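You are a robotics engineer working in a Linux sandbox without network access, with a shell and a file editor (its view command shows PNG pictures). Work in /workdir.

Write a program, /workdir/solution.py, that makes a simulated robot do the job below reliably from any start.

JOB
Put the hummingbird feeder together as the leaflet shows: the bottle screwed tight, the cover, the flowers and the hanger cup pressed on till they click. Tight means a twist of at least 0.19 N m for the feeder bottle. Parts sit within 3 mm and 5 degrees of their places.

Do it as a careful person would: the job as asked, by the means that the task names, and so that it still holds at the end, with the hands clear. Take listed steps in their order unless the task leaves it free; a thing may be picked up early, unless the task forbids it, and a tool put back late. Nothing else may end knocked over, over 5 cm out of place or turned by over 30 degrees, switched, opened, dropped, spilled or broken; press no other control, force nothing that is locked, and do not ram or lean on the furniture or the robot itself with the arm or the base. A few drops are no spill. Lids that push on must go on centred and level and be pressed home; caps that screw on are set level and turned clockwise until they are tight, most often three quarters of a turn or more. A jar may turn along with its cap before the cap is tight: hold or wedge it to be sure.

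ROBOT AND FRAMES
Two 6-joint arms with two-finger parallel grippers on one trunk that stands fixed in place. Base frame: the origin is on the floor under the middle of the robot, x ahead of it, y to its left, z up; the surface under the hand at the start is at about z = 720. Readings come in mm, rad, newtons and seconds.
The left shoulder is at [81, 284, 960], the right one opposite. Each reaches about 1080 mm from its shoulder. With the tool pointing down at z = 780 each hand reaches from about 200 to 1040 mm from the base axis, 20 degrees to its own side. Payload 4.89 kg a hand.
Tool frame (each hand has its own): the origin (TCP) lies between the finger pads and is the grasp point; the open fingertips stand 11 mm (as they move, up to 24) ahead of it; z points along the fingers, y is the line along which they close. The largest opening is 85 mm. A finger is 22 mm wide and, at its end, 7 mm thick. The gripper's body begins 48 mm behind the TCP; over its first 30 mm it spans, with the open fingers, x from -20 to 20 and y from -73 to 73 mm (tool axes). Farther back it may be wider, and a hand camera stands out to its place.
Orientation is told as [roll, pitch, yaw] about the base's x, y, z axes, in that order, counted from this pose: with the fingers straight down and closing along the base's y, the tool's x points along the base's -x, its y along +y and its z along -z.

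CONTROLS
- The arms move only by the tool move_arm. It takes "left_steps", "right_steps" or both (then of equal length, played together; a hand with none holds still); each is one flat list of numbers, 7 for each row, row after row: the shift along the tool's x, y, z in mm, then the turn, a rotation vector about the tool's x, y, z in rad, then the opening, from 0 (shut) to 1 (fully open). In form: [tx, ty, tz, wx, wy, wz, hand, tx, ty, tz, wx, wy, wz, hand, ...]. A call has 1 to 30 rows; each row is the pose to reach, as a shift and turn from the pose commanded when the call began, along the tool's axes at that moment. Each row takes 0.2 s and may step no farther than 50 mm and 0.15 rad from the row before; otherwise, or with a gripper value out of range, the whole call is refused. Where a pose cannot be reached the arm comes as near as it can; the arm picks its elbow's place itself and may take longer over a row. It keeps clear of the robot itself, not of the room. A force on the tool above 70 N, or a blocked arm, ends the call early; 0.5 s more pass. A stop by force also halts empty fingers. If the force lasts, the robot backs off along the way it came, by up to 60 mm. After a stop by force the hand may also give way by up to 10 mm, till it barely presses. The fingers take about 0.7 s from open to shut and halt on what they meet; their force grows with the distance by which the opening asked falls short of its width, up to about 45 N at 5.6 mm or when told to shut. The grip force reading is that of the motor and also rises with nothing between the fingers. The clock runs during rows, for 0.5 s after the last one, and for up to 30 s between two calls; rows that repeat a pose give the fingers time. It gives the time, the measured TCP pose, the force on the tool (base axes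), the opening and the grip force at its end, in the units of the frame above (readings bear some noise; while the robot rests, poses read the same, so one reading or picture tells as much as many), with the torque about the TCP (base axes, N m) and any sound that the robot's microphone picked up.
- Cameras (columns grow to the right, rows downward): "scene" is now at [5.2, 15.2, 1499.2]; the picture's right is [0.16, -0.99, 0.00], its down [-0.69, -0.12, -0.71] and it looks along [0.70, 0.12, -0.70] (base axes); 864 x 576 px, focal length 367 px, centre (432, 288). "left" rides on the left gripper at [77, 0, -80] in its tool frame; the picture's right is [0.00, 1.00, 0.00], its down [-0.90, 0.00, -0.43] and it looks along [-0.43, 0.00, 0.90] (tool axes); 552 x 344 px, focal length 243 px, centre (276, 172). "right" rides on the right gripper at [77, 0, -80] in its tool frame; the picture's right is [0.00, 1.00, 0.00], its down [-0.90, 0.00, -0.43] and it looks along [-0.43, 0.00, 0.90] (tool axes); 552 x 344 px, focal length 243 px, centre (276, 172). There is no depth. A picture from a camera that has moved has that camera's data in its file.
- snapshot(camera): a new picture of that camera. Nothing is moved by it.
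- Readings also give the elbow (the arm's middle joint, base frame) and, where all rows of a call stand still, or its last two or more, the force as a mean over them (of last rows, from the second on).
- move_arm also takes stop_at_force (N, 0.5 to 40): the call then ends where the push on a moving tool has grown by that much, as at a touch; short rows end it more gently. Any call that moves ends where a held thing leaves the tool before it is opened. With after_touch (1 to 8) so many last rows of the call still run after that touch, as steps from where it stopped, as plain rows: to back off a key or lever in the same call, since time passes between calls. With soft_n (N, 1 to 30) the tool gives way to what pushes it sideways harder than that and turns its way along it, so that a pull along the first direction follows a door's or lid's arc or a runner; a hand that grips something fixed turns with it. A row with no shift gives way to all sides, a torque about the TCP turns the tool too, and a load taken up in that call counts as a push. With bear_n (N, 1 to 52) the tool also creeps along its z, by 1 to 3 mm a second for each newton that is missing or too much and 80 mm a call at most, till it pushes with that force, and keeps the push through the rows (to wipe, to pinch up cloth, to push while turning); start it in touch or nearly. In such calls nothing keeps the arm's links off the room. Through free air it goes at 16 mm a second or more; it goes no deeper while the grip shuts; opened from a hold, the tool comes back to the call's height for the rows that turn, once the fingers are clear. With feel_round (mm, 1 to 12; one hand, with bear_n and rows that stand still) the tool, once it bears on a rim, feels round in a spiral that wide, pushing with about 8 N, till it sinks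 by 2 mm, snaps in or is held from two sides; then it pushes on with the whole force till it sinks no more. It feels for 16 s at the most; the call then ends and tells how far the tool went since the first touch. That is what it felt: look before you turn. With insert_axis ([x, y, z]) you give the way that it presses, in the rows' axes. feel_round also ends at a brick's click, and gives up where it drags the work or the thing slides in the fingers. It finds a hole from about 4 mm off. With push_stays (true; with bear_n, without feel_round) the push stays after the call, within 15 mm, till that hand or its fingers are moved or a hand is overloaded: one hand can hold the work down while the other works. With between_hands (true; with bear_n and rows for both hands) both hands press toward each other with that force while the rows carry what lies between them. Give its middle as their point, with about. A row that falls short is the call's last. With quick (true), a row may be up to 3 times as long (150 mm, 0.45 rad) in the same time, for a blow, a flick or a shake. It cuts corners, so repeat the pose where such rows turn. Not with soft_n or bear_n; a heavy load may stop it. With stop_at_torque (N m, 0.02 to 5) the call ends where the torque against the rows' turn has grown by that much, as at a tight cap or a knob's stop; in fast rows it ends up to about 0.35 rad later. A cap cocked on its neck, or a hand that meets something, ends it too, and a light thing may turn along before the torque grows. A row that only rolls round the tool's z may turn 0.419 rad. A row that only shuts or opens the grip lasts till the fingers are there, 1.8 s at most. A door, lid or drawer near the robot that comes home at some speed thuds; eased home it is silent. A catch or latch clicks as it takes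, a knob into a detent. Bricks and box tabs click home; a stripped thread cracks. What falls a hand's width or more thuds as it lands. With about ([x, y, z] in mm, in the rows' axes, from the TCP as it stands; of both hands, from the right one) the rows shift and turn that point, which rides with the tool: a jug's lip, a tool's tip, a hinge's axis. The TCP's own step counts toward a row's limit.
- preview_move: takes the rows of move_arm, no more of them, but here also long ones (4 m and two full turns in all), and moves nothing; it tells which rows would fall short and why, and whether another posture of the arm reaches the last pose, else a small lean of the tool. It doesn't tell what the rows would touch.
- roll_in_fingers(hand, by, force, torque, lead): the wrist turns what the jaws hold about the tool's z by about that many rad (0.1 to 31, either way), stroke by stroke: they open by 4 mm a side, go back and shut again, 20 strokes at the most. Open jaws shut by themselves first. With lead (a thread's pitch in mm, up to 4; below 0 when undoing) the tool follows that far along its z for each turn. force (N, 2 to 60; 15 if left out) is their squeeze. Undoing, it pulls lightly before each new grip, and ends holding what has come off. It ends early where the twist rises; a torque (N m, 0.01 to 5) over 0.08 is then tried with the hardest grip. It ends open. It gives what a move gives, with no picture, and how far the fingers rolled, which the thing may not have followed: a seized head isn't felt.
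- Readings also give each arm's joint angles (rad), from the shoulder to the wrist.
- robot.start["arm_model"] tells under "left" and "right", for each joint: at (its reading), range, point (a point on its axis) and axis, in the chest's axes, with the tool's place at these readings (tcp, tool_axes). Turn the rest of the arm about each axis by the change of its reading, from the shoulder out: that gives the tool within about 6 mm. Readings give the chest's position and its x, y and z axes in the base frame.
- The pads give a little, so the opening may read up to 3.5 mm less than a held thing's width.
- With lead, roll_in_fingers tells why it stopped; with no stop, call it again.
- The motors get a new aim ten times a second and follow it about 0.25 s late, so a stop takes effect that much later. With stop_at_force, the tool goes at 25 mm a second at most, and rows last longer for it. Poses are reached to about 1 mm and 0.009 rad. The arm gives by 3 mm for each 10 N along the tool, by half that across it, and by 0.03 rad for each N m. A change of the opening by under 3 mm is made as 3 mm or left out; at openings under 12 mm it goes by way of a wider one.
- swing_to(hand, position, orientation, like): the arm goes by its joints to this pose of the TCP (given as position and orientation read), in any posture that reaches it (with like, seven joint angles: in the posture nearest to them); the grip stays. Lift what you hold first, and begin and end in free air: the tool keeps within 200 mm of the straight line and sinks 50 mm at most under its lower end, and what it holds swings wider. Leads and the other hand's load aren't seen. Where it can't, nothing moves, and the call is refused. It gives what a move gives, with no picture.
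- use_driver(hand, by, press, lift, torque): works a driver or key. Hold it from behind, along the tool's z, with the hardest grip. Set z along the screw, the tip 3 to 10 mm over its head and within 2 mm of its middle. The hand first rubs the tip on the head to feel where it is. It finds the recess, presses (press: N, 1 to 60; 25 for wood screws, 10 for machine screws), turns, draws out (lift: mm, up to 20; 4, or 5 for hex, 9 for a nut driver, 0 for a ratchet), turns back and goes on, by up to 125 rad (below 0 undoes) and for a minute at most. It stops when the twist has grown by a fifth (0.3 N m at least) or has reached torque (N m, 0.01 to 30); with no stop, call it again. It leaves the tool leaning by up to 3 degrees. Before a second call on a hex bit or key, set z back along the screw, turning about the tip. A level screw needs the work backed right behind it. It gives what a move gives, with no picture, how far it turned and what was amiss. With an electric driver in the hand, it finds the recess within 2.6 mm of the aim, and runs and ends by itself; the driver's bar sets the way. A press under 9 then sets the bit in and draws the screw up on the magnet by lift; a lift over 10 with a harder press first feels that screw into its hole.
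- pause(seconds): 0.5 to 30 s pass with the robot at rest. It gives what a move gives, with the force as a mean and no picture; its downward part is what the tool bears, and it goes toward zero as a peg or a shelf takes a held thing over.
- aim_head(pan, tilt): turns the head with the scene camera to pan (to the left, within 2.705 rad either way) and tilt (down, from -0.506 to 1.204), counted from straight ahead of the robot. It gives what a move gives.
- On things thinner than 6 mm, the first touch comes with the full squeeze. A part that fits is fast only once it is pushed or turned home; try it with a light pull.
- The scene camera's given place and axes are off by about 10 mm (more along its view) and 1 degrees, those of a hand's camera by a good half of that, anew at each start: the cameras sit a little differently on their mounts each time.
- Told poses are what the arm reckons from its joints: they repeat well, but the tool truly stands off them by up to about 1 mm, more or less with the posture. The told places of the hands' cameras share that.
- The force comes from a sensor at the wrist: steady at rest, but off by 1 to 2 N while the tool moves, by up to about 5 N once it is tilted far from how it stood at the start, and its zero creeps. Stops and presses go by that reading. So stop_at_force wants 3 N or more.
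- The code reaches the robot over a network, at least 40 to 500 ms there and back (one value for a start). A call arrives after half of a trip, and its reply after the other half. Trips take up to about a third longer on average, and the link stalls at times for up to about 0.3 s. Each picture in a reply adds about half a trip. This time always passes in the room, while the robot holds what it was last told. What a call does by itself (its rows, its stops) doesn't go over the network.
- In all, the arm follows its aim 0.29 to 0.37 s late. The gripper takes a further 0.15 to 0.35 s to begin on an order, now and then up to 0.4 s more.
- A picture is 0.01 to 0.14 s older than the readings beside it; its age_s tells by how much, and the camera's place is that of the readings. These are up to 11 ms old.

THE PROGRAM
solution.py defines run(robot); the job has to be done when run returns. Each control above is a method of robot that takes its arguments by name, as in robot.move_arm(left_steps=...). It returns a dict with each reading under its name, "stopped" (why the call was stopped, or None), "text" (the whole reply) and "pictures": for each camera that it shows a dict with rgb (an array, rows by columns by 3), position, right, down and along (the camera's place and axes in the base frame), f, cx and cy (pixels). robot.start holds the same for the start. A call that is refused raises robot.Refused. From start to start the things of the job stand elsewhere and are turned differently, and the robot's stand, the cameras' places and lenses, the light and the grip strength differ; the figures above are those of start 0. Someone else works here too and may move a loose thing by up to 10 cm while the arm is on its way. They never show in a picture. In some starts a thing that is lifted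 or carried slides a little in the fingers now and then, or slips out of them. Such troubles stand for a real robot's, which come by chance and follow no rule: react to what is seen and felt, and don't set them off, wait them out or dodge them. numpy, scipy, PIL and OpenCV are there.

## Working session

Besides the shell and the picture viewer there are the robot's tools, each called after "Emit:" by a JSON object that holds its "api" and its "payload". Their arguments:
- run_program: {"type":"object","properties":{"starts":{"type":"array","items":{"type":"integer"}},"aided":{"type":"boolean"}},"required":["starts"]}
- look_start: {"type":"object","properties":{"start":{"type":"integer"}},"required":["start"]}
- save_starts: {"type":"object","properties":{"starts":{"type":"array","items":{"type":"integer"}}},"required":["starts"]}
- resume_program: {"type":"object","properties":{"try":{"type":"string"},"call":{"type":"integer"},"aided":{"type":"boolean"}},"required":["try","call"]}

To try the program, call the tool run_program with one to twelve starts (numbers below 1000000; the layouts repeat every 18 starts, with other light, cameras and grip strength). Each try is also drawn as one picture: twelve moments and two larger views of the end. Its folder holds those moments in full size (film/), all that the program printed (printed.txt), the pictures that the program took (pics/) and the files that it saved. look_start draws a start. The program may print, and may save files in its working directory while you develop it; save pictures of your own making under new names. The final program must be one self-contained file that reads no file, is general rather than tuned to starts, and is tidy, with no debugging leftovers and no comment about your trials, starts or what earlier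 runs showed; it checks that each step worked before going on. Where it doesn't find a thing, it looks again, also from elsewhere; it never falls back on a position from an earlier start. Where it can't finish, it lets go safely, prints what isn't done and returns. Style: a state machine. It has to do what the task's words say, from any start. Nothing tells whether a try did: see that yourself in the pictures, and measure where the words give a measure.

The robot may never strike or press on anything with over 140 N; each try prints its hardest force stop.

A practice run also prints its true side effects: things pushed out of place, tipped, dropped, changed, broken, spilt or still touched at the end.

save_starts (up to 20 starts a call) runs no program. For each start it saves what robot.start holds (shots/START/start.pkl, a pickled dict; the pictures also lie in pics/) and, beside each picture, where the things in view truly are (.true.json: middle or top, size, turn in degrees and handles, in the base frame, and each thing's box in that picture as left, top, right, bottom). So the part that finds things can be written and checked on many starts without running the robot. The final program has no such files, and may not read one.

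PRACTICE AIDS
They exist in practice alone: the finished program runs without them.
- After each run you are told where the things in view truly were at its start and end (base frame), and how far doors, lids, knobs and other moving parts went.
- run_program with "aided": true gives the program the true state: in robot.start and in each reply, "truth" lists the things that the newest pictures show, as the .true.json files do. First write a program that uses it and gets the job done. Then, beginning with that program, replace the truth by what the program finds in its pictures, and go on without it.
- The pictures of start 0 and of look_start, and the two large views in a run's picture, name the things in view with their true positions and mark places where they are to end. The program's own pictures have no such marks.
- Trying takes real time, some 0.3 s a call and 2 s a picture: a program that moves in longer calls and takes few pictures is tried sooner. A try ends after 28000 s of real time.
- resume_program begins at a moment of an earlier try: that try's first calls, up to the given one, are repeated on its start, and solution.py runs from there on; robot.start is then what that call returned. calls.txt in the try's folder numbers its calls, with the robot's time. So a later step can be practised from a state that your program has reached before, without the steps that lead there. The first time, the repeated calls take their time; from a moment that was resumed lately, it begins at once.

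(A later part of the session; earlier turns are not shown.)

```bash
cd /workdir && cat dev/f_job.py
```

```text
# ------------------------------------------------------------------------------------- the job

@dataclass
class Fitting:
    """How a part goes onto the feeder. Heights are those of its foot over the dish's foot."""
    missed: float       # where it is stopped if it is not over its opening
    entered: float      # where it is stopped inside its opening
    seated: float       # where it ends
    play: float         # how far off it may be
    forces: tuple       # pushes to try till it clicks


FITTINGS = {COVER: Fitting(26.0, 22.8, COVER_SEAT, 2.5, (42, 52)),
            FLOWER: Fitting(COVER_SEAT + PLATE_TOP, 23.3, FLOWER_SEAT, 2.8, (20, 30, 42)),
            BOTTLE: Fitting(COVER_SEAT + COLLAR_TOP, BOTTLE_START, BOTTLE_START, 1.8, ()),
            CUP: Fitting(188.0, 182.0, CUP_SEAT, 1.8, (22, 32, 42, 52))}
NUDGES = ((0, 0), (0, 0), (1, 0), (-1, 0), (0, 0.8), (0, -0.8), (2, 0), (-2, 0))
SURVEY_SHOTS = ((670, 330, 0), (900, 330, 0), (830, 140, -80), (720, 100, 165), (780, 140, 80))
HOLE_TO_SPOKE, PATTERN_PERIOD = 45 * DEG, 30 * DEG      # the cover's turn on the dish, as the leaflet draws it
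THREAD_PITCH, TIGHT_TORQUE = 4.0, 0.34
SIDE_GRIP = 84.0                            # how far over its foot the bottle is held against the cup
TURNING_GRIP, WRIST_WOUND = 124.0, 2.3      # the TCP's height on the bottle, and the wrist's angle before a stroke
MOST_SETBACKS, MOST_STEPS = 7, 400


def around(point, reach):
    return tuple((max(c - reach, low), min(c + reach, high)) for c, (low, high) in zip(point, TABLE_AREA))


class Job:
    """The state machine. Each state does one step, checks it, and gives the next state.

    survey   -> choose, by way of search if a part has gone astray
    choose   -> approach | screw | inspect
    approach -> pick -> lift -> mount -> release -> choose
    lift     -> lay_down -> choose          to move the dish, or to take a part anew
    pick     -> press_home -> release       for a part that is in its opening already
    screw    -> choose
    inspect  -> finish
    any      -> recover -> survey           on a setback
    """

    def __init__(self, robot):
        self.link = Link(robot)
        self.arms = [Arm(self.link, name) for name in ("left", "right")]
        self.things = []        # all that stands or lies on the table, but the feeder
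        self.feeder = None      # the dish; once the cover is on, its x points to a hole
        self.mounted = []       # the parts on the dish, in its axes
        self.dish_placed = self.tight = False
        self.arm = self.part = self.grasp = None
        self.stray = None       # a part that has to be searched for, where it was last
        self.setbacks = 0       # since the last part went on

    def run(self):
        """Goes from state to state. Whatever goes wrong in one leads to recover."""
        state, steps = self.survey, 0
        while state != self.finish and self.setbacks <= MOST_SETBACKS and steps < MOST_STEPS:
            steps += 1
            try:
                state = state()
            except Exception as trouble:
                print(f"{state.__name__}: {trouble}")
                self.setbacks += 1
                if isinstance(trouble, Setback) and trouble.stray:
                    self.stray = trouble.stray
                state = self.recover
        self.finish()

    # ---- what is known

    def count(self, shape):
        return sum(thing.shape is shape for thing in self.mounted)

    def assembly(self):
        if self.feeder is None:
            return []
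        return [self.feeder] + [Thing(thing.shape, self.feeder.pose @ thing.pose) for thing in self.mounted]

    def loose_shapes(self):
        return [shape for shape in LOOSE if self.count(shape) < shape.count]

    def next_shape(self):
        if not self.dish_placed:
            return DISH
        return next((shape for shape in (COVER, FLOWER, BOTTLE, CUP) if self.count(shape) < shape.count), None)

    def other(self, arm):
        return self.arms[arm is self.arms[0]]

    def room(self, arm, *ignored):
        other = self.other(arm)
        return Room([thing for thing in self.things + self.assembly() if thing not in ignored],
                    other.balls(other.joints, other.gap, other.load))

    def work_room(self, arm):
        """The room that this arm has for handling the part, once the other arm is parked."""
        other = self.other(arm)
        return Room(self.room(arm, self.part).things, other.balls(other.solve(other.parking), FULL_GAP))

    def unfinished(self):
        all_caught = self.link.clicks - self.link.pops >= len(self.mounted) - self.count(BOTTLE)
        steps = [("the cover is not on", self.count(COVER)),
                 (f"{4 - self.count(FLOWER)} flowers are not in", self.count(FLOWER) == 4),
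                 ("the bottle is not screwed tight", self.tight),
                 ("the hanger cup is not on", self.count(CUP)),
                 ("a part has popped out of its catch", all_caught or not self.link.pops)]
        return [text for text, done in steps if not done]

    def openings(self, shape):
        """Where the foot of the next part of this shape may end, in the feeder's axes."""
        taken = [level(thing.pose.p) for thing in self.mounted if thing.shape is shape]
        places = [place for place in (HOLE_PLACES if shape is FLOWER else [np.zeros(3)])
                  if all(length(place - other) > 10 for other in taken)]
        return [place + FITTINGS[shape].seated * Z for place in places]

    def nearest_opening(self, shape, point):
        return min(self.openings(shape), key=lambda place: length(self.feeder.pose.outer(place) - point))

    def is_in_opening(self, part):
        return (part.shape in (FLOWER, BOTTLE, CUP) and part.tilt < 10 * DEG
                and length(self.feeder.pose.outer(self.nearest_opening(part.shape, part.pose.p)) - part.pose.p) < 5)

    def cover_twist(self, R):
        """How far a cover with these axes has to turn to lie on the dish as the leaflet draws it."""
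        return wrapped(bearing(self.feeder.pose.x) + HOLE_TO_SPOKE - bearing(R[:, 0]), PATTERN_PERIOD)

    def mounting(self, arm, load, gap, turning=0.0):
        """The cost and the best pose in which this arm can bring a held part to its seat.

        Parts that roll are brought from the side, so that the hand need not back off toward the table's edge.
        """
        def extra_cost(tool):
            return turning * arm.pose.angle_to(tool) + 5 * max(0.0, tool.z[0]) * (load.shape in (BOTTLE, CUP))

        if load.shape is COVER:
            yaws = bearing(self.feeder.pose.x) + HOLE_TO_SPOKE + PATTERN_PERIOD * np.arange(12)
        else:
            yaws = np.arange(24) * 15 * DEG
        poses = [pose for place in self.openings(load.shape)
                 for pose in upright_poses(load.pose, self.feeder.pose.outer(place), yaws)]
        return best_placing(arm, load, poses, self.work_room(arm), gap, extra_cost)

    def laying(self, arm, load, gap):
        """The cost and the best pose in which this arm can put a held part on the table."""
        room = self.work_room(arm)
        if load.shape is DISH:
            unseen = [self.feeder] * self.feeder.propped        # what it rests on may be hidden
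            places = free_places(room.things + unseen, WORK_PLACE, 90) or free_places(room.things, WORK_PLACE, 90)
        else:
            near, radius = np.array([680.0, 60 + 200 * arm.side, TABLE]), load.shape.middle
            places = free_places(room.things, near, radius + 45) + free_places(room.things, near, radius + 12)
        for place in places:
            poses = (upright_poses(load.pose, place, np.arange(18) * 20 * DEG) if load.shape is DISH
                     else lying_poses(arm, load, place))
            cost, pose = best_placing(arm, load, poses, room, gap)
            if pose is not None:
                return cost, pose
        return np.inf, None

    def plan_grasp(self, arm, turning=0.0):
        """This arm's best grasp of the part, counting what it then has to do with it."""
        def follow_up(grasp):
            load = Thing(self.part.shape, grasp.pose.inverse() @ self.part.pose)
            if grasp.direct and self.part.shape is not DISH:
                cost = self.mounting(arm, load, grasp.width + 8)[0] if load.shape is self.next_shape() else np.inf
                if cost < np.inf:
                    return cost
                grasp.direct = False
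                return 30 + self.laying(arm, load, grasp.width + 8)[0]
            return self.laying(arm, load, grasp.width + 8)[0]

        return best_grasp(arm, self.part, self.work_room(arm), follow_up, turning)

    def plans_for(self, parts):
        """Ways to take one of these parts, as (cost, part, arm, grasp). The search ends at a good one."""
        plans = []
        pairs = [(part, arm) for part, arm in product(parts, self.arms) if arm.calibrated]
        pairs.sort(key=lambda pair: (not pair[0].propped, length(pair[0].middle - pair[1].base)))
        for self.part, arm in pairs:
            grasp = self.plan_grasp(arm)
            if grasp:
                plans.append((grasp.cost - 100 * self.part.propped, self.part, arm, grasp))
                if grasp.direct and plans[-1][0] < 20:
                    break
        return plans

    # ---- moving and looking

    def travel(self, arm, goal, *ignored):
        if goal is None or length(goal.p - arm.pose.p) > 0.3 or arm.pose.angle_to(goal) > 0.003:
            arm.follow(way(arm, goal, self.room(arm, *ignored)))

    def park(self, arm):
        if length(arm.parking.p - arm.pose.p) > 20:
            self.travel(arm, arm.parking)

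    def let_go(self, arm, gap):
        """Opens the fingers and draws the hand back."""
        arm.set_gap(gap)
        arm.load = None
        arm.move(raised(arm, arm.pose.shifted(-30 * arm.pose.z), 0))
        arm.move(raised(arm, arm.pose, arm.pose.p[2] + 45))

    def draw_back(self, arm):
        """Takes a hand without a load up from the work, and out of whatever it has shut on."""
        if arm.pose.p[2] < TABLE + 280:
            arm.set_gap(arm.gap + 12 if arm.gap > 8 and arm.opening == 0 else arm.gap)
            arm.move(raised(arm, arm.pose.shifted(-25 * arm.pose.z), arm.pose.p[2] + 60))

    def put_away(self, arm):
        """Leaves what the hand holds on a free place, or else on what is under it."""
        try:
            self.lay_down()
        except Setback:
            if arm.load:
                arm.feel(arm.pose.shifted((TABLE + 20 - arm.pose.p[2]) * Z), 5)
                self.let_go(arm, arm.gap + 15)

    def without_known(self, view):
        """The view without the leaflet, whose drawings look like the parts."""
        return view.without(solids_of(*[thing for thing in self.things if thing.shape is LEAFLET]), 3)

    def without_mounted(self, view, *shapes):
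        return view.without(solids_of(*[thing for thing in self.assembly()[1:] if thing.shape in shapes]), 3)

    def without_twins(self, view):
        """The view without the other things of the kind that is being handled."""
        twins = [thing for thing in self.things if thing.shape is self.part.shape and thing is not self.part]
        return self.without_mounted(view.without(solids_of(*twins)), self.part.shape)

    def track_feeder(self, view, slack=8.0):
        """Follows small moves of the feeder. False if its place is in plain view and it isn't there."""
        below, shape = self.without_mounted(view, BOTTLE, CUP), feeder_shape(self.mounted)
        ways = freedom([slack * X, slack * Y])
        reaches = (int(np.clip(slack * view.scale_at(self.feeder.middle), 4, 12)), 4, 2)
        fit = fit_outline(below, shape, self.feeder.pose, ways, reaches)
        if fit.seen < 0.15:
            return self.track_bottle(view, ways, reaches) if self.tight else None
        if max(fit.support, fit_outline(below, shape, fit.pose, freedom([X, Y, 2 * Z]), (4, 2)).support) < 0.35:
            return False
        turned = with_details(below, shape, fit.pose, slack)
        kept = fit_outline(below, shape, fit.pose, table_freedom(shape, fit.pose, slack), (3, 2), True)
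        self.feeder.pose = (turned if turned.support > kept.support + 0.02 or shape is DISH else kept).pose
        return True

    def track_bottle(self, view, ways, reaches):
        """The same by the screwed-on bottle, whose outline is faint."""
        fit = fit_outline(self.without_known(view), BOTTLE, self.feeder.pose.shifted(BOTTLE_SEAT * Z), ways, reaches)
        if fit.seen > 0.15 and fit.support > 0.35:
            self.feeder.pose = fit.pose.shifted(-BOTTLE_SEAT * Z)
            return True
        return False if fit.seen > 0.15 and fit.support < 0.12 else None

    def spot_feeder(self, view):
        """Tells whether the feeder shows anywhere round its last place, and takes its new one."""
        found = detect(self.without_known(view), [feeder_shape(self.mounted)], around(self.feeder.middle, 200))
        if found:
            self.move_feeder(found[0].pose)
        return bool(found)

    def move_feeder(self, pose):
        """Takes a new pose of the feeder, with the least turn that looks the same."""
        by_flowers = 0 < self.count(FLOWER) < 4 and length(pose.p - self.feeder.pose.p) > 12
        period = (360 if by_flowers else 90 if self.mounted else 60) * DEG
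        old = bearing(self.feeder.pose.x)
        self.feeder.pose = Pose(pose.p, turn((old + wrapped(bearing(pose.x) - old, period)) * Z))

    def vantages(self, arm, view, hover, rise):
        """Poses near the hover, from which the camera sees the feeder past the load; the best first."""
        ring = self.feeder.pose.outer(np.vstack([circle(RING_RADIUS, RING_Z), circle(50, 30)]))
        ahead, room = unit(level(hover.x + 2 * hover.z * (abs(hover.z[2]) < 0.8))), self.room(arm)
        options = []
        for back, side in product((0, -60, 60, -120, 120, -180), (0, -70, 70, -135, 135)):
            pose = hover.shifted(back * ahead + side * np.cross(Z, ahead) + (rise + 30 * bool(back or side)) * Z)
            shown = view.shows(view.project((arm.pose @ pose.inverse()).outer(ring))).mean()
            off_course = np.hypot(back, side) + max(0.0, FRONT_MARGIN - pose.p[0]) * (arm.load.shape in (BOTTLE, CUP))
            options.append((min(shown, 0.85) - off_course / 450, pose))
        return [pose for _, pose in sorted(options, key=lambda option: -option[0])
                if pose.p[0] > TABLE_AREA[0][0] + 70 and room.along(arm, [pose], arm.gap, arm.load) > 12]

    def watch_feeder(self, arm, hover):
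        """Measures where the feeder is, with the hand that holds a part; if it has gone, looks from higher up."""
        view = arm.look().without(solids_of(arm.held), 3)
        for rise, choice in ((0, 0), (170, 0), (0, 0), (240, 3), (0, 1)):
            poses = self.vantages(arm, view, hover(), rise)
            if len(poses) > choice:
                self.travel(arm, poses[choice])
< truncated lines 288-534 >
...rm.feel(tool.shifted((-3 if shape is DISH else -0.5) * Z), 5)
        thing = Thing(shape, on_table(shape, arm.held.middle, pose.R))
        self.let_go(arm, gap)
        if shape is not DISH:
            self.things.append(thing)
            return self.choose
        uncovered, self.feeder, self.dish_placed = self.feeder.propped, thing, True
        return self.survey if uncovered else self.choose

    def line_up(self, arm, tool_at):
        """Brings the held part just over its opening, by what the hand camera shows of both."""
        shape, fitting = arm.load.shape, FITTINGS[arm.load.shape]

        def above(height):
            if self.room(arm, self.part).along(arm, [tool_at(fitting.seated + 3)], arm.gap) < 0:
                raise Setback(f"the {shape.name} can't be put on as it is held now")
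            return tool_at(fitting.missed + height)

        for again in (False, True, True):
            before = self.feeder.pose.p
            self.watch_feeder(arm, lambda: tool_at(fitting.missed + 24))
            unmoved = again and length(self.feeder.pose.p - before) < 2
            self.travel(arm, above(10))
            if self.track_feeder(self.look_at_load(arm), 3.0 if shape is FLOWER else 0.3) is not False or unmoved:
                return arm.move(above(4))
        raise Setback(f"the {shape.name} could not be lined up")

    def take_bottle(self, arm):
        """Grips the mounted bottle from the side, below the other hand. Tells whether there was room for that."""
        room, options = self.room(arm), []
        around_bottle = Room([thing for thing in room.things if thing.shape is not BOTTLE], room.balls)
        for k, lean in product(range(24), (-52, -60)):
            pose = pinch(self.feeder.pose.p + (BOTTLE_SEAT + SIDE_GRIP) * Z, heading(k * 15 * DEG), -Z, lean, 55, 19)
            clear = around_bottle.along(arm, [pose.shifted(-back * pose.z) for back in (0, 45, 90)], FULL_GAP)
            if clear > 3:
                options.append((arm.strain(arm.solve(pose)) + 100 / clear, pose))
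        for _, pose in sorted(options, key=lambda option: option[0])[:6]:
            arm.opening = FULL_GAP
            path = route(arm, arm.pose, pose.shifted(-90 * pose.z), room)
            if path:
                arm.follow(path)
                arm.feel(pose, 7)
                arm.set_gap(0)
                if abs(arm.gap - 55) > 6:
                    raise Setback("the bottle is not between the fingers")
                return True
        return False

    def click_in(self, arm):
        """Presses the held part into its opening, harder and harder, till it clicks.

        High on the bottle, the jolt of the cup's click could lever the cover out of the dish. So the other
        hand pushes the bottle up into the cup, and the dish bears nothing.
        """
        fitting, clicks, other = FITTINGS[arm.load.shape], self.link.clicks, self.other(arm)
        from_below = arm.load.shape is CUP and self.take_bottle(other)
        press = partial(other.press, toward=Z, soft_n=1.5) if from_below else arm.press
        for force in fitting.forces:
            if self.link.clicks == clicks and arm.held.pose.p[2] - TABLE > fitting.seated - 5:
                press(force)
        if from_below:
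            press(2)
            other.set_gap(FULL_GAP)
            other.move(other.pose.shifted(-90 * other.pose.z))
            self.park(other)

    def push_in(self, arm, tool_at):
        """Lowers the held part and presses it home. Tells whether it went in."""
        shape, fitting, clicks = arm.load.shape, FITTINGS[arm.load.shape], self.link.clicks

        def height():
            return arm.held.pose.p[2] - TABLE

        for force in (4, 7):
            if height() > fitting.entered + 1.5 and not arm.feel(tool_at(fitting.entered - 8), force, 2.0):
                return self.link.clicks > clicks
        if self.link.clicks == clicks and shape is COVER:
            self.look_at_load(arm)      # it may have slid round in the fingers on the way down
            if abs(self.cover_twist(arm.held.pose.R)) > 2.5 * DEG:
                return False
        if self.link.clicks == clicks and (height() > fitting.entered + 1.5 or shape is BOTTLE):
            arm.press(10)
        if self.link.clicks == clicks and height() < fitting.entered + 5:
            self.click_in(arm)
        arm.press(2, rows=6)
        if self.link.clicks > clicks or (shape is BOTTLE and abs(height() - fitting.seated) < 4):
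            return True
        sight = unit(arm.held.pose.p - (arm.pose @ arm.mount).p)
        if shape is FLOWER and abs(height() - fitting.missed) < 6 and sight[2] < -0.6:
            touching = arm.held.pose.shifted(sight * (fitting.missed - height()) / sight[2])
            arm.load = Thing(shape, arm.pose.inverse() @ touching)
        return False

    def mount(self):
        """Brings the held part into its opening and presses it till it clicks."""
        arm = self.arm
        shape, fitting = arm.load.shape, FITTINGS[arm.load.shape]
        pose = self.mounting(arm, arm.load, self.grasp.width + 8, turning=0.5)[1]
        if pose is None:
            raise Setback(f"the {shape.name} can't be brought to its place from this grasp")
        place, tool = self.nearest_opening(shape, pose.p), pose @ arm.load.pose.inverse()
        for dx, dy in NUDGES:
            nudge = fitting.play * turn(bearing(tool.y) * Z) @ (dy, dx, 0)

            def tool_at(height):
                upright = turn_onto(tool.R @ arm.load.pose.z, Z) @ tool.R
                if shape is COVER:
                    upright = turn(self.cover_twist(upright @ arm.load.pose.R) * Z) @ upright
                foot = self.feeder.pose.outer(level(place) + height * Z) + nudge
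                return Pose(foot - upright @ arm.load.pose.p, upright)

            self.line_up(arm, tool_at)
            if self.push_in(arm, tool_at):
                return self.release
            arm.move(tool_at(fitting.missed + 12))
        raise Setback(f"the {shape.name} did not go in")

    def press_home(self):
        """Presses on a part that was found in its opening: if it had caught, it would lift the feeder."""
        arm, clicks = self.arm, self.link.clicks
        self.click_in(arm)
        arm.press(2, rows=6)
        if self.link.clicks > clicks or abs(arm.held.pose.p[2] - TABLE - FITTINGS[arm.load.shape].seated) < 2:
            return self.release
        return self.lift

    def release(self):
        """Notes the held part as fitted, and lets go of it."""
        arm = self.arm
        shape, R = arm.load.shape, turn(bearing(arm.held.pose.x) * Z)
        place = self.nearest_opening(shape, arm.held.pose.p)
        if shape is COVER:
            self.feeder.pose = Pose(self.feeder.pose.p, R)
        self.mounted.append(Thing(shape, Pose(place, self.feeder.pose.R.T @ R)))
        self.setbacks = 0
        print(f"the {shape.name} is {'in the collar' if shape is BOTTLE else 'pressed home'}")
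        self.let_go(arm, self.grasp.width + (10 if shape is FLOWER else 18))
        return self.choose

    def over_bottle(self, arm, height, wrist):
        """The hand pointing down over the bottle, with its last joint at this angle (clockwise less)."""
        joints = arm.solve(Pose(self.feeder.pose.p + height * Z, DOWN))
        if joints is None:
            return None
        return arm.chain(np.append(joints[:5], wrist * arm.side))[0]

    def measure_bottle(self, arm):
        """Looks down on the standing bottle and takes its height."""
        bottle = next(thing for thing in self.mounted if thing.shape is BOTTLE)
        arm.opening = FULL_GAP
        for wrist in (0.0, 1.5, -1.5):
            self.travel(arm, self.over_bottle(arm, BOTTLE_START + BOTTLE_TOP + 60, wrist))
            view = arm.look()
            if self.track_feeder(view):
                fits = [fit_outline(view, BOTTLE, self.feeder.pose @ Pose(z * Z), freedom([X, Y, 5 * Z]))
                        for z in (BOTTLE_SEAT, BOTTLE_START, COVER_SEAT + COLLAR_TOP)]
                fit = max(fits, key=lambda fit: fit.support)
                if fit.support > 0.45:
                    bottle.pose = Pose((fit.pose.p[2] - TABLE) * Z)
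                    return bottle.pose.p[2]
            else:
                self.spot_feeder(view)
        self.mounted.remove(bottle)
        self.tight = False
        raise Setback("the bottle does not stand in the collar")

    def holding_pose(self, holder, turner):
        """The pose in which shut fingertips press on the cover between two flowers."""
        sweep = [turner.solve(self.over_bottle(turner, BOTTLE_SEAT + TURNING_GRIP, wrist))
                 for wrist in np.linspace(-2.4, 2.4, 9)]
        room = Room(self.room(holder).things, np.vstack([turner.balls(joints, 72) for joints in sweep]))
        options = []
        for k, lean, aside in product(range(4), (40, 34, 46), (0, -15, 15)):
            outward = heading(bearing(self.feeder.pose.x) + (45 + 90 * k) * DEG)
            R = axes_from(-turn(aside * DEG * Z) @ outward * np.sin(lean * DEG) - Z * np.cos(lean * DEG), -Z)
            pose = Pose(self.feeder.pose.p + 51 * outward + (COVER_SEAT + PLATE_TOP) * Z - R @ (11, 0, 24), R)
            clear = room.along(holder, [pose.shifted(12 * Z), pose.shifted(25 * Z - 50 * pose.z)], 0)
            if clear > 3:
                options.append((holder.strain(holder.solve(pose.shifted(12 * Z))) + 40 / clear + abs(aside) / 5
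                                + abs(lean - 40) / 5, pose))
        return min(options, key=lambda option: option[0], default=(np.inf, None))

    def screw(self):
        """One hand holds the cover down while the other turns the bottle till the twist says tight."""
        pairs = [(turner, self.other(turner)) for turner in self.arms
                 if self.over_bottle(turner, BOTTLE_START + BOTTLE_TOP + 60, 0) is not None]
        if not pairs:
            raise Setback("no hand reaches over the bottle")
        turner, holder = min(pairs, key=lambda pair: self.holding_pose(pair[1], pair[0])[0] + (pair[0] is not self.arm))
        self.park(holder)
        height = self.measure_bottle(turner)
        pose = self.holding_pose(holder, turner)[1]
        if pose is None:
            raise Setback("no hand can hold the cover")
        holder.opening = 0
        self.travel(holder, pose.shifted(25 * Z - 50 * pose.z))
        holder.move(pose.shifted(10 * Z))
        holder.feel(pose.shifted(-6 * Z), 5, 2.0)
        if abs(holder.pose.p[2] - pose.p[2]) > 4:
            raise Setback("the holding hand did not meet the cover")
        holder.press(18, push_stays=True)
        self.track_feeder(turner.look())
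        torque, turned = self.turn_bottle(turner, height)
        turner.move(turner.pose.shifted(90 * Z))
        holder.move(pose.shifted(10 * Z))
        holder.move(pose.shifted(25 * Z - 50 * pose.z))
        self.park(holder)
        height = self.measure_bottle(turner)
        print(f"the bottle took {turned / 2 / np.pi:.1f} turns and {torque:.2f} N m; "
              f"it stands {height - BOTTLE_SEAT:+.1f} mm off its seat")
        whole_thread = THREAD_PITCH * turned / 2 / np.pi > BOTTLE_START - BOTTLE_SEAT - 1
        if torque < TIGHT_TORQUE or height > BOTTLE_SEAT + (6 if whole_thread else 3):
            raise Setback("the bottle is not tight")
        self.tight, self.arm = True, turner
        next(thing for thing in self.mounted if thing.shape is BOTTLE).pose = Pose(BOTTLE_SEAT * Z)
        return self.choose

    def turn_bottle(self, arm, height):
        """Turns clockwise, stroke by stroke, going down with the thread. Gives the last twist and the angle."""
        def screwed(angle):
            sink = min(THREAD_PITCH * angle / 2 / np.pi, max(height - BOTTLE_SEAT + 1, 0))
            return arm.pose.turned(turn(-angle * Z), arm.pose.p).shifted(-sink * Z)

        def wrist():
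            return arm.joints[5] * arm.side

        turned, twist = 0.0, 0.0
        arm.opening = 72
        arm.follow(swing(arm, arm.pose, self.over_bottle(arm, arm.pose.p[2] - TABLE, WRIST_WOUND), True))
        if arm.feel(self.over_bottle(arm, height + TURNING_GRIP, WRIST_WOUND), 8):
            raise Setback("the fingers met the bottle's top")
        while turned < 28:
            zero = arm.reading("torque")[2]
            arm.set_gap(0)
            if abs(arm.gap - 54) > 6:
                raise Setback("the bottle is not between the fingers")
            begin, sunk = wrist(), arm.pose.p[2]
            stiff = twist > 0.1 or arm.play([screwed(angle) for angle in np.arange(1, 31) * 0.14], stop_at_torque=0.1)
            twist = 0.0
            while stiff and twist < TIGHT_TORQUE and wrist() > -2.6:
                arm.play([screwed(0.1 if twist < 0.1 else 0.04 if twist < 0.26 else 0.015)] * 3)
                twist = arm.reading("torque")[2] - zero
            turned += begin - wrist()
            height -= sunk - arm.pose.p[2]
            arm.set_gap(72)
            if twist >= TIGHT_TORQUE:
                break
            arm.follow(swing(arm, arm.pose, self.over_bottle(arm, height + TURNING_GRIP, WRIST_WOUND), True))
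        return twist, turned

    def inspect(self):
        """A last look at the feeder from two sides: the flowers and the cup have to show at their places."""
        arm, views = self.arm, []
        arm.opening = FULL_GAP
        for side in (-50, 50):
            self.travel(arm, viewpoint(arm, self.feeder.pose.p + 110 * Z, 330, self.room(arm), side=side * DEG,
                                       leans=(20, 10, 30, 0, -10)))
            views.append(arm.look())
            if self.track_feeder(views[-1]) is False:
                self.spot_feeder(views[-1])
        for part, thing in list(zip(self.mounted, self.assembly()[1:])):
            if part.shape in (FLOWER, CUP) and all(overlaps(view, part.shape, [thing.pose], 3)[0][0] < 0.4
                                                   for view in views):
                self.mounted.remove(part)
                raise Setback(f"the {part.shape.name} is not at its place", thing)
        return self.finish

    def recover(self):
        """After a setback: frees the hands, and looks at everything anew."""
        for arm in self.arms:
            if arm.load:
                self.lay_down()
            else:
                self.draw_back(arm)
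        return self.survey

    def finish(self):
        """Puts down what is still held, takes the hands away, and tells what is not done."""
        for arm in self.arms:
            try:
                if arm.load:
                    self.put_away(arm)
                elif self.unfinished():
                    self.draw_back(arm)
                self.park(arm)
            except Exception as trouble:
                print(f"finish: {trouble}")
        print("not done: " + "; ".join(self.unfinished()) if self.unfinished() else "the feeder is put together")


def run(robot):
    Job(robot).run()
```

```bash
cd /workdir && sed -n 286,536p dev/f_job.py
```

```text
            if len(poses) > choice:
                self.travel(arm, poses[choice])
                view = self.look_at_load(arm)
                if rise:
                    self.spot_feeder(view)
                elif self.track_feeder(view):
                    return
        raise Setback("the feeder is not where it was", None if self.mounted else self.feeder)

    def refit(self, view, pose):
        """The part fitted closely from a pose that it is thought to have."""
        shape = self.part.shape
        ways = freedom(1.5 * np.eye(3), 0.05 * np.eye(3)) if self.part.propped else table_freedom(shape, pose, 5)
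        return fit_outline(self.without_twins(view), shape, pose, ways, (8, 3, 2))

    def look_for_part(self, arm, reach):
        """Brings the part and its neighbours up to date. Tells whether the part was seen."""
        view, part = self.without_known(arm.look()), self.part
        shapes = [DISH] * (part is self.feeder) + self.loose_shapes()
        table = view if part is self.feeder else view.without(solids_of(*self.assembly()), 3)
        found = [thing for thing in detect(table, shapes, around(part.middle, reach))
                 if thing.score > 0.66 or length(thing.middle - part.middle) < 15]
        for known in self.things:
            same = [thing for thing in found if thing.shape is known.shape and known is not part and not known.propped
                    and length(level(thing.middle - known.middle)) < (20 if known.shape is FLOWER else 140)]
            if same:
                found.remove(same[0])
                known.pose = same[0].pose
        fresh = min((thing for thing in found if thing.shape is part.shape and not part.propped),
                    key=lambda thing: length(thing.middle - part.middle), default=None)
        kept = self.refit(view, part.pose)
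        if fresh and (len(part.shape.tilts) == 1 or self.refit(view, fresh.pose).support > kept.support + 0.04):
            part.pose = fresh.pose
        elif kept.support > (0.25 if part.propped else 0.5):
            part.pose = kept.pose
        else:
            return part.propped and kept.seen < 0.3
        return True

    def look_at_load(self, arm, just_gripped=False):
        """Measures how the part sits between the fingers. Gives the view without it."""
        view = arm.look()
        if not self.grasp.spans(arm.gap):
            raise Setback(f"the {arm.load.shape.name} has twisted between the fingers")
        fit = fit_held(self.without_twins(view), arm.load.shape, arm.pose, arm.held.pose, just_gripped)
        if fit.support > 0.5 and fit.seen > 0.25:
            arm.load = Thing(arm.load.shape, arm.pose.inverse() @ fit.pose)
        return view.without(solids_of(arm.held), 3)

    # ---- states

    def survey(self):
        """Looks over the whole table, from the head and with both hands."""
        for arm in self.arms:
            self.park(arm)
        self.link.call("aim_head", pan=0.1, tilt=0.8)
        picture = self.link.call("snapshot", camera="scene")["pictures"]["scene"]
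        shapes = [feeder_shape(self.mounted)] + self.loose_shapes()
        hints = detect(View(picture, camera_pose(picture)), [LEAFLET] + shapes)
        blocks = [thing for thing in self.things if thing.shape in (RACK, BLOCK)]
        self.things = ([thing for thing in self.things if thing.shape is LEAFLET]
                       or [thing for thing in hints if thing.shape is LEAFLET])
        seen = []
        for arm in self.arms:
            arm.set_gap(FULL_GAP)
            shots = []
            for x, y, roll in SURVEY_SHOTS:
                target = np.array([x + 15 * (self.setbacks % 3), 90 + arm.side * y, TABLE])
                pose = viewpoint(arm, target, 440, self.room(arm), roll * DEG * arm.side)
                if pose is not None:
                    self.travel(arm, pose)
                    shots.append(arm.photograph())
            self.park(arm)
            seen += self.read_survey(arm, shots, shapes)
        things = agreed([view for _, view, _ in seen], [thing for _, _, things in seen for thing in things],
                        [hint for hint in hints if hint.shape is not LEAFLET])
        feeder = next((thing for thing in things if thing.shape is shapes[0]), None)
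        if feeder is None and not (self.stray and self.stray.shape is DISH):
            raise Setback("the dish is not to be seen", None if self.mounted else self.feeder)
        if feeder and self.feeder:
            self.move_feeder(feeder.pose)
        self.feeder = self.feeder or feeder
        self.dish_placed |= is_good_place(self.feeder.pose.p, [thing for thing in things if thing is not feeder])
        for shape in shapes[1:]:
            loose = [thing for thing in things if thing.shape is shape and self.feeder.distance(thing.middle[None]) > 0]
            self.things += loose[:shape.count - self.count(shape)] or [old for old in blocks if old.shape is shape]
        return self.search if self.stray else self.choose

    def read_survey(self, arm, shots, shapes):
        """A hand's pictures as (tool pose, view, things). The first time, they calibrate its camera."""
        def sighted():
            views = [arm.view(*shot) for shot in shots]
            for leaflet in self.things if arm.calibrated else ():
                fits = [fit_outline(view, LEAFLET, leaflet.pose, table_freedom(LEAFLET, leaflet.pose, 40),
                                    (24, 12, 5, 2)) for view in views]
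                best = max(fits, key=lambda fit: fit.support * min(fit.seen, 0.3))
                if best.support > 0.6 and best.seen > 0.15:
                    leaflet.pose = best.pose
            return [(shot[1], view, detect(self.without_known(view), shapes)) for shot, view in zip(shots, views)]

        for _ in range(0 if arm.calibrated else 2):
            arm.view(*shots[0])
            tcp = pads_place([shot[0] for shot in shots], arm.mount, arm.wood)
            if tcp is not None:
                arm.mount = arm.mount.shifted(-arm.mount.outer(tcp))
            arm.mount, pairs = fit_mount(arm.mount, sighted(), tcp)
            arm.calibrated = pairs >= 8
        return sighted()

    def search(self):
        """Looks from several sides for a stray part."""
        stray, self.stray = self.stray, None
        shape, near = stray.shape, level(stray.middle) + (TABLE + 25) * Z
        arm = min(self.arms, key=lambda arm: (not arm.calibrated, length(near - arm.base)))
        views, distance = [], 280 if shape is DISH else 330
        for side in (0, 90, 175, -90):
            pose = viewpoint(arm, near, distance, self.room(arm), side=side * DEG, leans=(15, 5, 25, -5, 35, -15, 45))
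            if pose is not None:
                self.travel(arm, pose)
                view = self.without_known(arm.look())
                self.track_feeder(view)
                views.append(self.without_mounted(view, shape))
        if shape is DISH:
            self.note_stray_dish(views, near)
        else:
            self.note_strays(views, shape, near)
        return self.choose

    def note_stray_dish(self, views, near):
        """The dish may have one side up on something. However it rests, it is to be placed anew."""
        guesses = [resting(DISH, self.feeder.middle, tilt, yaw) for tilt in (8, 22) for yaw in range(0, 360, 60)]
        for dish in detect_strays(views, DISH, near, guesses)[:1]:
            pose = dish.pose if dish.propped else resting(DISH, dish.middle)
            self.feeder = Thing(DISH, with_spoke_yaw(views[0], pose), propped=dish.propped)
        self.dish_placed = False

    def note_strays(self, views, shape, near):
        """Merges what the views show of this shape, also on the feeder, with what is known."""
        guesses = [self.feeder.pose @ Pose(place + 2 * Z) for place in self.openings(shape)]
        guesses += askew_on(self.feeder.pose) if shape is COVER else []
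        found = [thing for thing in detect_strays(views, shape, near, guesses)
                 if self.feeder.distance(thing.middle[None]) > -4]
        known = [thing for thing in self.things if thing.shape is shape]
        for thing in found:
            same = [other for other in known if length(other.middle - thing.middle) < 45]
            if same:
                known.remove(min(same, key=lambda other: length(other.middle - thing.middle)))
        likeliest = sorted(known + found, key=lambda thing: -thing.score)[:shape.count - self.count(shape)]
        self.things = [thing for thing in self.things if thing.shape is not shape] + likeliest

    def choose(self):
        """Decides on the next step in the leaflet's order, and on the part and the hand for it.

        If no hand gets at the part, another one that lies too close to it is set aside first.
        """
        if self.feeder is None:
            return self.survey
        if self.count(BOTTLE) and not self.tight:
            return self.screw
        shape = self.next_shape()
        if shape is None:
            return self.inspect
        parts = [thing for thing in self.things + [self.feeder] if thing.shape is shape]
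        if not parts:
            raise Setback(f"no {shape.name} is to be seen", Thing(shape, self.feeder.pose))
        neighbours = [thing for thing in self.things if thing.shape in FITTINGS and thing.shape is not shape
                      and thing.distance(np.array([part.middle for part in parts])).min() < 25 + shape.radius]
        plans = self.plans_for(parts) or self.plans_for(neighbours)
        if not plans:
            raise Setback(f"no hand can take the {shape.name}", parts[0])
        _, self.part, self.arm, self.grasp = min(plans, key=lambda plan: plan[0])
        self.park(self.other(self.arm))
        return self.approach

    def approach(self):
        """Brings the hand over the part and looks again, till what it sees bears out the grasp."""
        arm = self.arm
        for _ in range(4):
            arm.opening = max(self.grasp.opening, 62)
            self.travel(arm, self.grasp.standoff)
            before = self.part.middle
            if not self.look_for_part(arm, 130):
                arm.opening = FULL_GAP
                self.travel(arm, viewpoint(arm, level(before) + TABLE * Z, 380, self.room(arm)))
                if not self.look_for_part(arm, 200) or length(self.part.middle - before) < 8:
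                    raise Setback(f"the {self.part.shape.name} does not show as it did", self.part)
                return self.choose
            self.grasp = self.plan_grasp(arm, turning=6)
            if self.grasp is None:
                return self.choose
            if length(self.grasp.standoff.p - arm.pose.p) < 25 and arm.pose.angle_to(self.grasp.pose) < 0.3:
                return self.pick
        raise Setback(f"the {self.part.shape.name} does not stay in place", self.part)

    def reach_down(self, arm):
        """Takes the open fingers from the standoff round the part. Tells whether it shows there."""
        grasp, part = self.grasp, self.part
        arm.move(grasp.standoff.toward(grasp.pose, 0.3))
        for _ in range(2):
            if not arm.feel(grasp.pose, 7) or length(arm.pose.p - grasp.pose.p) < 1.5:
                fit = self.refit(arm.look(), part.pose)
                return fit.seen < 0.15 or (fit.support > 0.3 and length(fit.pose.p - part.pose.p) < 6)
        raise Setback(f"the fingers met something on the way to the {part.shape.name}", part)

    def pick(self):
        """Grips the part."""
        arm, grasp, part = self.arm, self.grasp, self.part
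        arm.opening = grasp.opening
        arm.move(grasp.standoff)
        if not self.reach_down(arm):
            before = part.middle
            arm.move(grasp.standoff)
            if not self.look_for_part(arm, 130) or length(part.middle - before) > 3:
                return self.approach
            self.reach_down(arm)
        arm.set_gap(0)
        if arm.gap < SHUT_GAP:      # shut on nothing: once more, a little deeper
            arm.set_gap(grasp.opening)
            arm.feel(grasp.pose.shifted(2.5 * grasp.pose.z), 3, 1.0)
            arm.set_gap(0)
        if not grasp.spans(arm.gap):
            arm.set_gap(grasp.opening)
            raise Setback(f"the {part.shape.name} is not between the fingers", part)
        pose = arm.pose.inverse() @ part.pose
        off_centre = (grasp.pose.inverse() @ part.pose).p[1] - pose.p[1]
        arm.load = Thing(part.shape, pose.shifted(off_centre * Y))
        self.things = [thing for thing in self.things if thing is not part]
        return self.press_home if self.is_in_opening(part) else self.lift

    def lift(self):
        """Lifts the part, and measures how it is held."""
        arm = self.arm
        arm.move(raised(arm, arm.pose, arm.pose.p[2] + 12))
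        arm.move(self.grasp.standoff)
        if self.part is self.feeder:
            return self.lay_down
        self.look_at_load(arm, just_gripped=True)
        return self.mount if self.grasp.direct else self.lay_down

    def lay_down(self):
        """Puts the held thing on a free place: the dish for the work, a part for a better grasp."""
        arm = self.arm
        shape, gap = arm.load.shape, self.grasp.opening
        pose = self.laying(arm, arm.load, gap)[1]
        if pose is None:
            raise Setback(f"there is no place for the {shape.name}")
        tool = pose @ arm.load.pose.inverse()
        self.travel(arm, tool.shifted(35 * Z), self.part)
        arm.feel(tool.shifted((-3 if shape is DISH else -0.5) * Z), 5)
        thing = Thing(shape, on_table(shape, arm.held.middle, pose.R))
        self.let_go(arm, gap)
```

```bash
cd /workdir && cat dev/inject.py dev/twist.py dev/harness.py; cat /tmp/tr; (time python3 dev/sim.py "list(range(18))") 2>&1 | tail -30
```

```text
# ==== dev fault injection: the harness lets go of parts near the feeder
_INJ={}
_line_up=Job.line_up
def _inj_line_up(self,arm,tool_at):
    if 'rng' not in _INJ:
        _INJ['rng']=np.random.default_rng(int(abs(self.link.robot.start['left_position'][0]*10+self.link.robot.start['pictures']['scene']['f']*1000)))
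        _INJ['left']={COVER:1,FLOWER:3,BOTTLE:1,CUP:1}
    rng,shape=_INJ['rng'],arm.load.shape
    _line_up(self,arm,tool_at)
    if _INJ['left'][shape]>0 and not _INJ.get('skip'):
        _INJ['left'][shape]-=1; _INJ['skip']=True
        d=rng.choice([0,1,1])*rng.uniform(3,{FLOWER:25,COVER:60,BOTTLE:30,CUP:20}[shape])*heading(rng.uniform(0,7)); up=rng.uniform(4,22)
        goal=arm.pose.shifted(d+up*Z)
        if self.room(arm).along(arm,[goal],arm.gap+16,arm.load)<2: goal=arm.pose.shifted(d+(up+22)*Z)
        arm.move(arm.pose.shifted((goal.p[2]-arm.pose.p[2])*Z)); arm.move(goal)
        _dbg('INJECT',shape.name,(goal.p-tool_at(FITTINGS[shape].missed).p).round(0))
        thing=arm.held; arm.load=None
        arm.set_gap(arm.gap+16); self.link.call('pause',seconds=1.0)
        raise Setback(f'INJECTED drop of the {shape.name}',thing)
    _INJ['skip']=False
Job.line_up=_inj_line_up

# ==== dev: the first line-up of the cover is spoilt by 5 degrees; stops after the cover
_TW={}
_line_up=Job.line_up
def _tw_line_up(self,arm,tool_at):
    _line_up(self,arm,tool_at)
    if not _TW:
        _TW['done']=1; arm.load=Thing(COVER,Pose(arm.load.pose.p,arm.load.pose.R@turn(5*DEG*Z)))
Job.line_up=_tw_line_up
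_push_in=Job.push_in
def _tw_push(self,arm,tool_at):
    r=_push_in(self,arm,tool_at); print('push_in',r,round(self.cover_twist(arm.held.pose.R)/DEG,1),round(arm.held.pose.p[2]-TABLE,1)); return r
Job.push_in=_tw_push
_release=Job.release
def release(self):
    _release(self); return self.finish
Job.release=release


# ==== dev harness
import pickle as _pk, time as _time, traceback as _tb
_LOG=[]; _run=run; _T={}
_NAMES={'feeder dish':'dish','feeder cover':'cover','feeder flower':'flower','feeder bottle':'bottle','hanger cup':'cup'}
_call=Link.call
def _logged(self,control,**a):
    rep=_call(self,control,**a)
    _T['n']=_T.get('n',0)+1
    extra=[l for l in rep['text'].split('\n') if l.strip() and not l.startswith(('clock','left_','right_','chest','head','left joints','right joints','stopped in'))]
    if control=='snapshot':
        _T['truth']=rep.get('truth')
        _LOG.append(dict(n=_T['n'],cam=a['camera'],pic=rep['pictures'][a['camera']],truth=rep.get('truth'),tag=_T.get('state'),
            read={k:v for k,v in self.readings.items() if k.startswith(('left_','right_'))},notes=[]))
    else:
        h='left' if 'left_steps' in a else 'right'
        r=self.readings
        opts={k:v for k,v in a.items() if not k.endswith('steps') and k!='insert_axis'}
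        _F.write(f"{_T['n']} t{r['clock']} {control} {h} n{len(a.get(h+'_steps',[]))//7} {opts} p{r[h+'_position']} F{r[h+'_contact_force']} Tz{r[h+'_torque'][2]} gap{r[h+'_finger_gap']} {(rep['stopped'] or '')[:70]} {extra or ''}\n"); _F.flush()
    return rep
Link.call=_logged
def _dbg(*a):
    _F.write('   # '+' '.join(str(x) for x in a)+'\n'); _F.flush()
def _cmp(t):
    n=t.shape.name
    c=t.pose.p+t.pose.z*{'dish':13,'cover':16.5,'flower':12,'bottle':80,'cup':29.5,'flower block':9,'bottle block':12,'dish with cover':35.8}.get(t.shape.name,0)
    s=f"{t.shape.name} {c.round(0)} tilt{t.tilt/DEG:.1f} s{t.score:.2f}"
    T=[T for T in _T.get('truth') or [] if _NAMES.get(T['name'],T['name'])==n]
    if T:
        T=min(T,key=lambda T:length(c-T['centre'])); s+=f" ERR{(c-T['centre']).round(1)} truetilt{T['tilt']}"
    if _LOG: _LOG[-1]['notes'].append((t.shape.name,t.pose.p,t.pose.R))
    return s
_detect=detect
def detect(view,shapes,area=TABLE_AREA):
    r=_detect(view,shapes,area)
    if _T.get('state')!='survey':
        _LOG[-1]['camera']=(view.camera.p,view.camera.R)
        for t in r: _dbg('pic',len(_LOG)-1,'det',_cmp(t))
    return r
_strays=detect_strays
def detect_strays(views,shape,near,guesses):
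    r=_strays(views,shape,near,guesses)
    _T['truth']=[T for e in _LOG[-len(views):] for T in e['truth'] or []] if views else []
    _LOG[-1]['search']=dict(shape=shape.name,near=near,guesses=[(g.p,g.R) for g in guesses],views=[(v.camera.p,v.camera.R,v.hidden>0.5,v.wood) for v in views])
    for t in r: _dbg('pic',len(_LOG)-1,'stray',_cmp(t),'propped' if t.propped else '')
    seen={(tuple(T['centre']),T['tilt']) for T in _T['truth'] if _NAMES.get(T['name'])==shape.name}
    _dbg('true',shape.name,sorted(seen)[:6],len(views),'views')
    return r
_fit_held=fit_held
def fit_held(view,shape,tool,expected,*a,**k):
    f=_fit_held(view,shape,tool,expected,*a,**k); _LOG[-1]['camera']=(view.camera.p,view.camera.R)
    _LOG[-1]['expected']=(shape.name,expected.p,expected.R)
    _dbg('pic',len(_LOG)-1,'held',_cmp(Thing(shape,f.pose,f.support)),f'seen{f.seen:.2f} surp{f.surprise:.1f} dfoot',((f.pose.p-expected.p)@tool.R).round(1),'dang',round(angle_between(f.pose.z,expected.z)/DEG,1),'foot',f.pose.p.round(1))
    _T['foot']=(f.pose.p,tool,shape)
    return f
def _wrap(name):
    f=getattr(Job,name)
    def g(self,*a,**k):
        _T['state']=name; _dbg('STATE',name,f'cpu{_time.process_time():.0f}')
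        try: r=f(self,*a,**k)
        except Setback: raise
        except Exception: print('BUG',_tb.format_exc()[-500:]); raise
        if name=='survey':
            _T['truth']=[T for e in _LOG for T in e['truth'] or []]
            for t in self.things: _dbg('map',_cmp(t))
            for arm in self.arms: _dbg('mount',arm.name,arm.mount.p.round(2),turn_vector(arm.mount.R).round(4))
        return r
    g.__name__=name
    setattr(Job,name,g)
for _n in Job.STATES if hasattr(Job,'STATES') else ('survey','search','choose','approach','pick','lift','press_home','lay_down','mount','screw','inspect','recover','finish'):
    if hasattr(Job,_n): _wrap(_n)
def _off(job):
    if not _T.get('foot'): return ''
    p,tool,shape=_T.pop('foot'); hs=job.feeder.pose.outer(np.array(HOLE_PLACES if shape is FLOWER else [0*X]))
    d=min((level(p-h) for h in hs),key=length); a=unit(level(tool.x))
    return f'off x{d@a:.2f} y{d@np.cross(Z,a):.2f} z{p[2]-TABLE:.1f}'
_see=Job.track_feeder
def _track(self,view,*a,**k):
    r=_see(self,view,*a,**k); _LOG[-1]['camera']=(view.camera.p,view.camera.R)
    _dbg('pic',len(_LOG)-1,'feeder',r,_cmp(self.feeder),f'yaw{bearing(self.feeder.pose.x)/DEG:.1f}',_off(self)); return r
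Job.track_feeder=_track
def run(robot):
    global _F
    _F=open('trace.txt','w')
    import builtins; _p=builtins.print
    globals()['print']=lambda *a:(_p(*a),_dbg('PRINT',*a))
    try: _run(robot)
    except Exception: _p(_tb.format_exc()[-900:]); _dbg(_tb.format_exc())
    finally: _pk.dump(_LOG,open('log.pkl','wb'))

#!/bin/bash
# tr RUN [from-regex]: condensed trace
grep -hv "^[0-9]* t[0-9.]* move_arm [a-z]* n[0-9]* {} .*gap[0-9.]*  $" /workdir/runs/$1*/trace.txt | sed -e 's/stopped in row/STOP/; s/(\(left\|right\) hand): the force on the tool changed[a-z ,.]*//; s/move_arm //; s/stop_at_force/saf/; s/^   # //; s/dish with cover/base/; s/  */ /g' | sed -n "${2:-1},${3:-\$}p" | cut -c1-170
0 ok  cpu7 rows1108 at[580  20] lays:di low:[]  bo:x580 h186 L472 risk53 cu:x580 h267 L573 risk92 cup:l-90/46 hold60/60 j[ 0.3  0.8  2.1  3.8  0.9 -0.5]
1 ok  cpu8 rows1186 at[660 160] lays:di,cu low:[]  bo:x660 h186 L517 risk23 cu:x660 h267 L1170 risk121 cup:l90/46 hold15/60 j[0.7 1.  1.5 3.5 2.  0.2]
2 ok  cpu8 rows1118 at[740 100] lays:di,bo low:[]  bo:x633 h186 L1454 risk48 cu:x740 h267 L518 risk40 cup:l-90/46 hold60/60 j[ 0.3  1.   1.5  3.4  1.  -0.4]
3 ok  cpu8 rows1011 at[540  40] lays:di low:[]  bo:x540 h186 L482 risk71 cu:x540 h267 L458 risk112 cup:l-90/46 hold60/60 j[ 0.3  0.8  2.1  3.8  1.  -0.4]
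4 ok  cpu7 rows1058 at[660  60] lays:di,bo low:[]  bo:x540 h186 L1247 risk111 cu:x660 h267 L470 risk67 cup:l-90/46 hold60/60 j[ 0.3  0.9  1.8  3.6  0.9 -0.4]
5 ok  cpu7 rows1077 at[580 -60] lays:di,cu low:[]  bo:x580 h186 L514 risk51 cu:x580 h267 L943 risk102 cup:l-90/46 hold60/60 j[ 0.1  0.8  2.2  3.8  0.8 -0.6]
6 ok  cpu9 rows1179 at[660  80] lays:di,bo,cu low:[]  bo:x660 h186 L1230 risk47 cu:x660 h267 L770 risk65 cup:l-90/46 hold60/60 j[ 0.3  0.9  1.8  3.6  1.  -0.4]
7 ok  cpu9 rows1035 at[715 197] lays:fl low:[]  bo:x715 h186 L559 risk15 cu:x656 h266 L868 risk122 cup:l95/53 hold15/60 j[0.7 1.1 1.3 3.4 2.  0.2]
8 ok  cpu7 rows1123 at[640 220] lays:di low:[]  bo:x640 h186 L503 risk30 cu:x640 h267 L917 risk125 cup:l90/46 hold15/60 j[0.8 1.1 1.4 3.4 2.  0.3]
9 ok  cpu7 rows1161 at[660 260] lays:di,cu low:[]  bo:x660 h186 L645 risk29 cu:x660 h267 L999 risk121 cup:l90/46 hold15/60 j[0.8 1.1 1.2 3.3 2.1 0.3]
10 ok  cpu8 rows1029 at[680 120] lays:di low:[]  bo:x680 h186 L587 risk28 cu:x595 h267 L453 risk63 cup:l-85/46 hold45/60 j[ 0.5  0.9  1.7  3.6  1.3 -0.2]
11 ok  cpu7 rows1135 at[600 200] lays:di low:[]  bo:x600 h186 L658 risk59 cu:x600 h267 L575 risk88 cup:l90/46 hold15/60 j[0.8 1.  1.5 3.5 2.1 0.3]
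12 ok  cpu8 rows1191 at[640 100] lays:di,bo,cu low:[]  bo:x588 h186 L1238 risk68 cu:x640 h267 L902 risk71 cup:l-90/46 hold60/60 j[ 0.4  0.9  1.8  3.6  1.  -0.4]
13 ok  cpu11 rows1294 at[620 140] lays:di,fl,cu low:[]  bo:x620 h186 L701 risk47 cu:x620 h267 L988 risk85 cup:l90/46 hold15/60 j[0.7 1.  1.6 3.6 2.  0.3]
14 ok  cpu8 rows1232 at[640 160] lays:di,bo,cu low:[]  bo:x640 h186 L984 risk40 cu:x640 h267 L1128 risk138 cup:l90/46 hold15/60 j[0.7 1.  1.5 3.5 2.  0.3]
15 ok  cpu8 rows1126 at[660 140] lays:di,bo low:[]  bo:x540 h186 L1159 risk92 cu:x536 h267 L454 risk79 cup:l-90/46 hold60/60 j[ 0.4  0.9  1.6  3.5  1.1 -0.3]
16 ok  cpu9 rows1176 at[704 251] lays:bo,cu low:[]  bo:x511 h186 L1502 risk118 cu:x640 h267 L1101 risk122 cup:l90/46 hold15/60 j[0.8 1.2 1.1 3.3 2.  0.3]
17 ok  cpu8 rows1050 at[ 620 -100] lays:di,bo low:[]  bo:x620 h186 L1130 risk54 cu:x620 h267 L843 risk107 cup:l-90/46 hold60/60 j[ 0.   0.7  2.2  3.6  0.7 -0.7]

real	1m14.715s
user	2m26.352s
sys	0m0.103s
```

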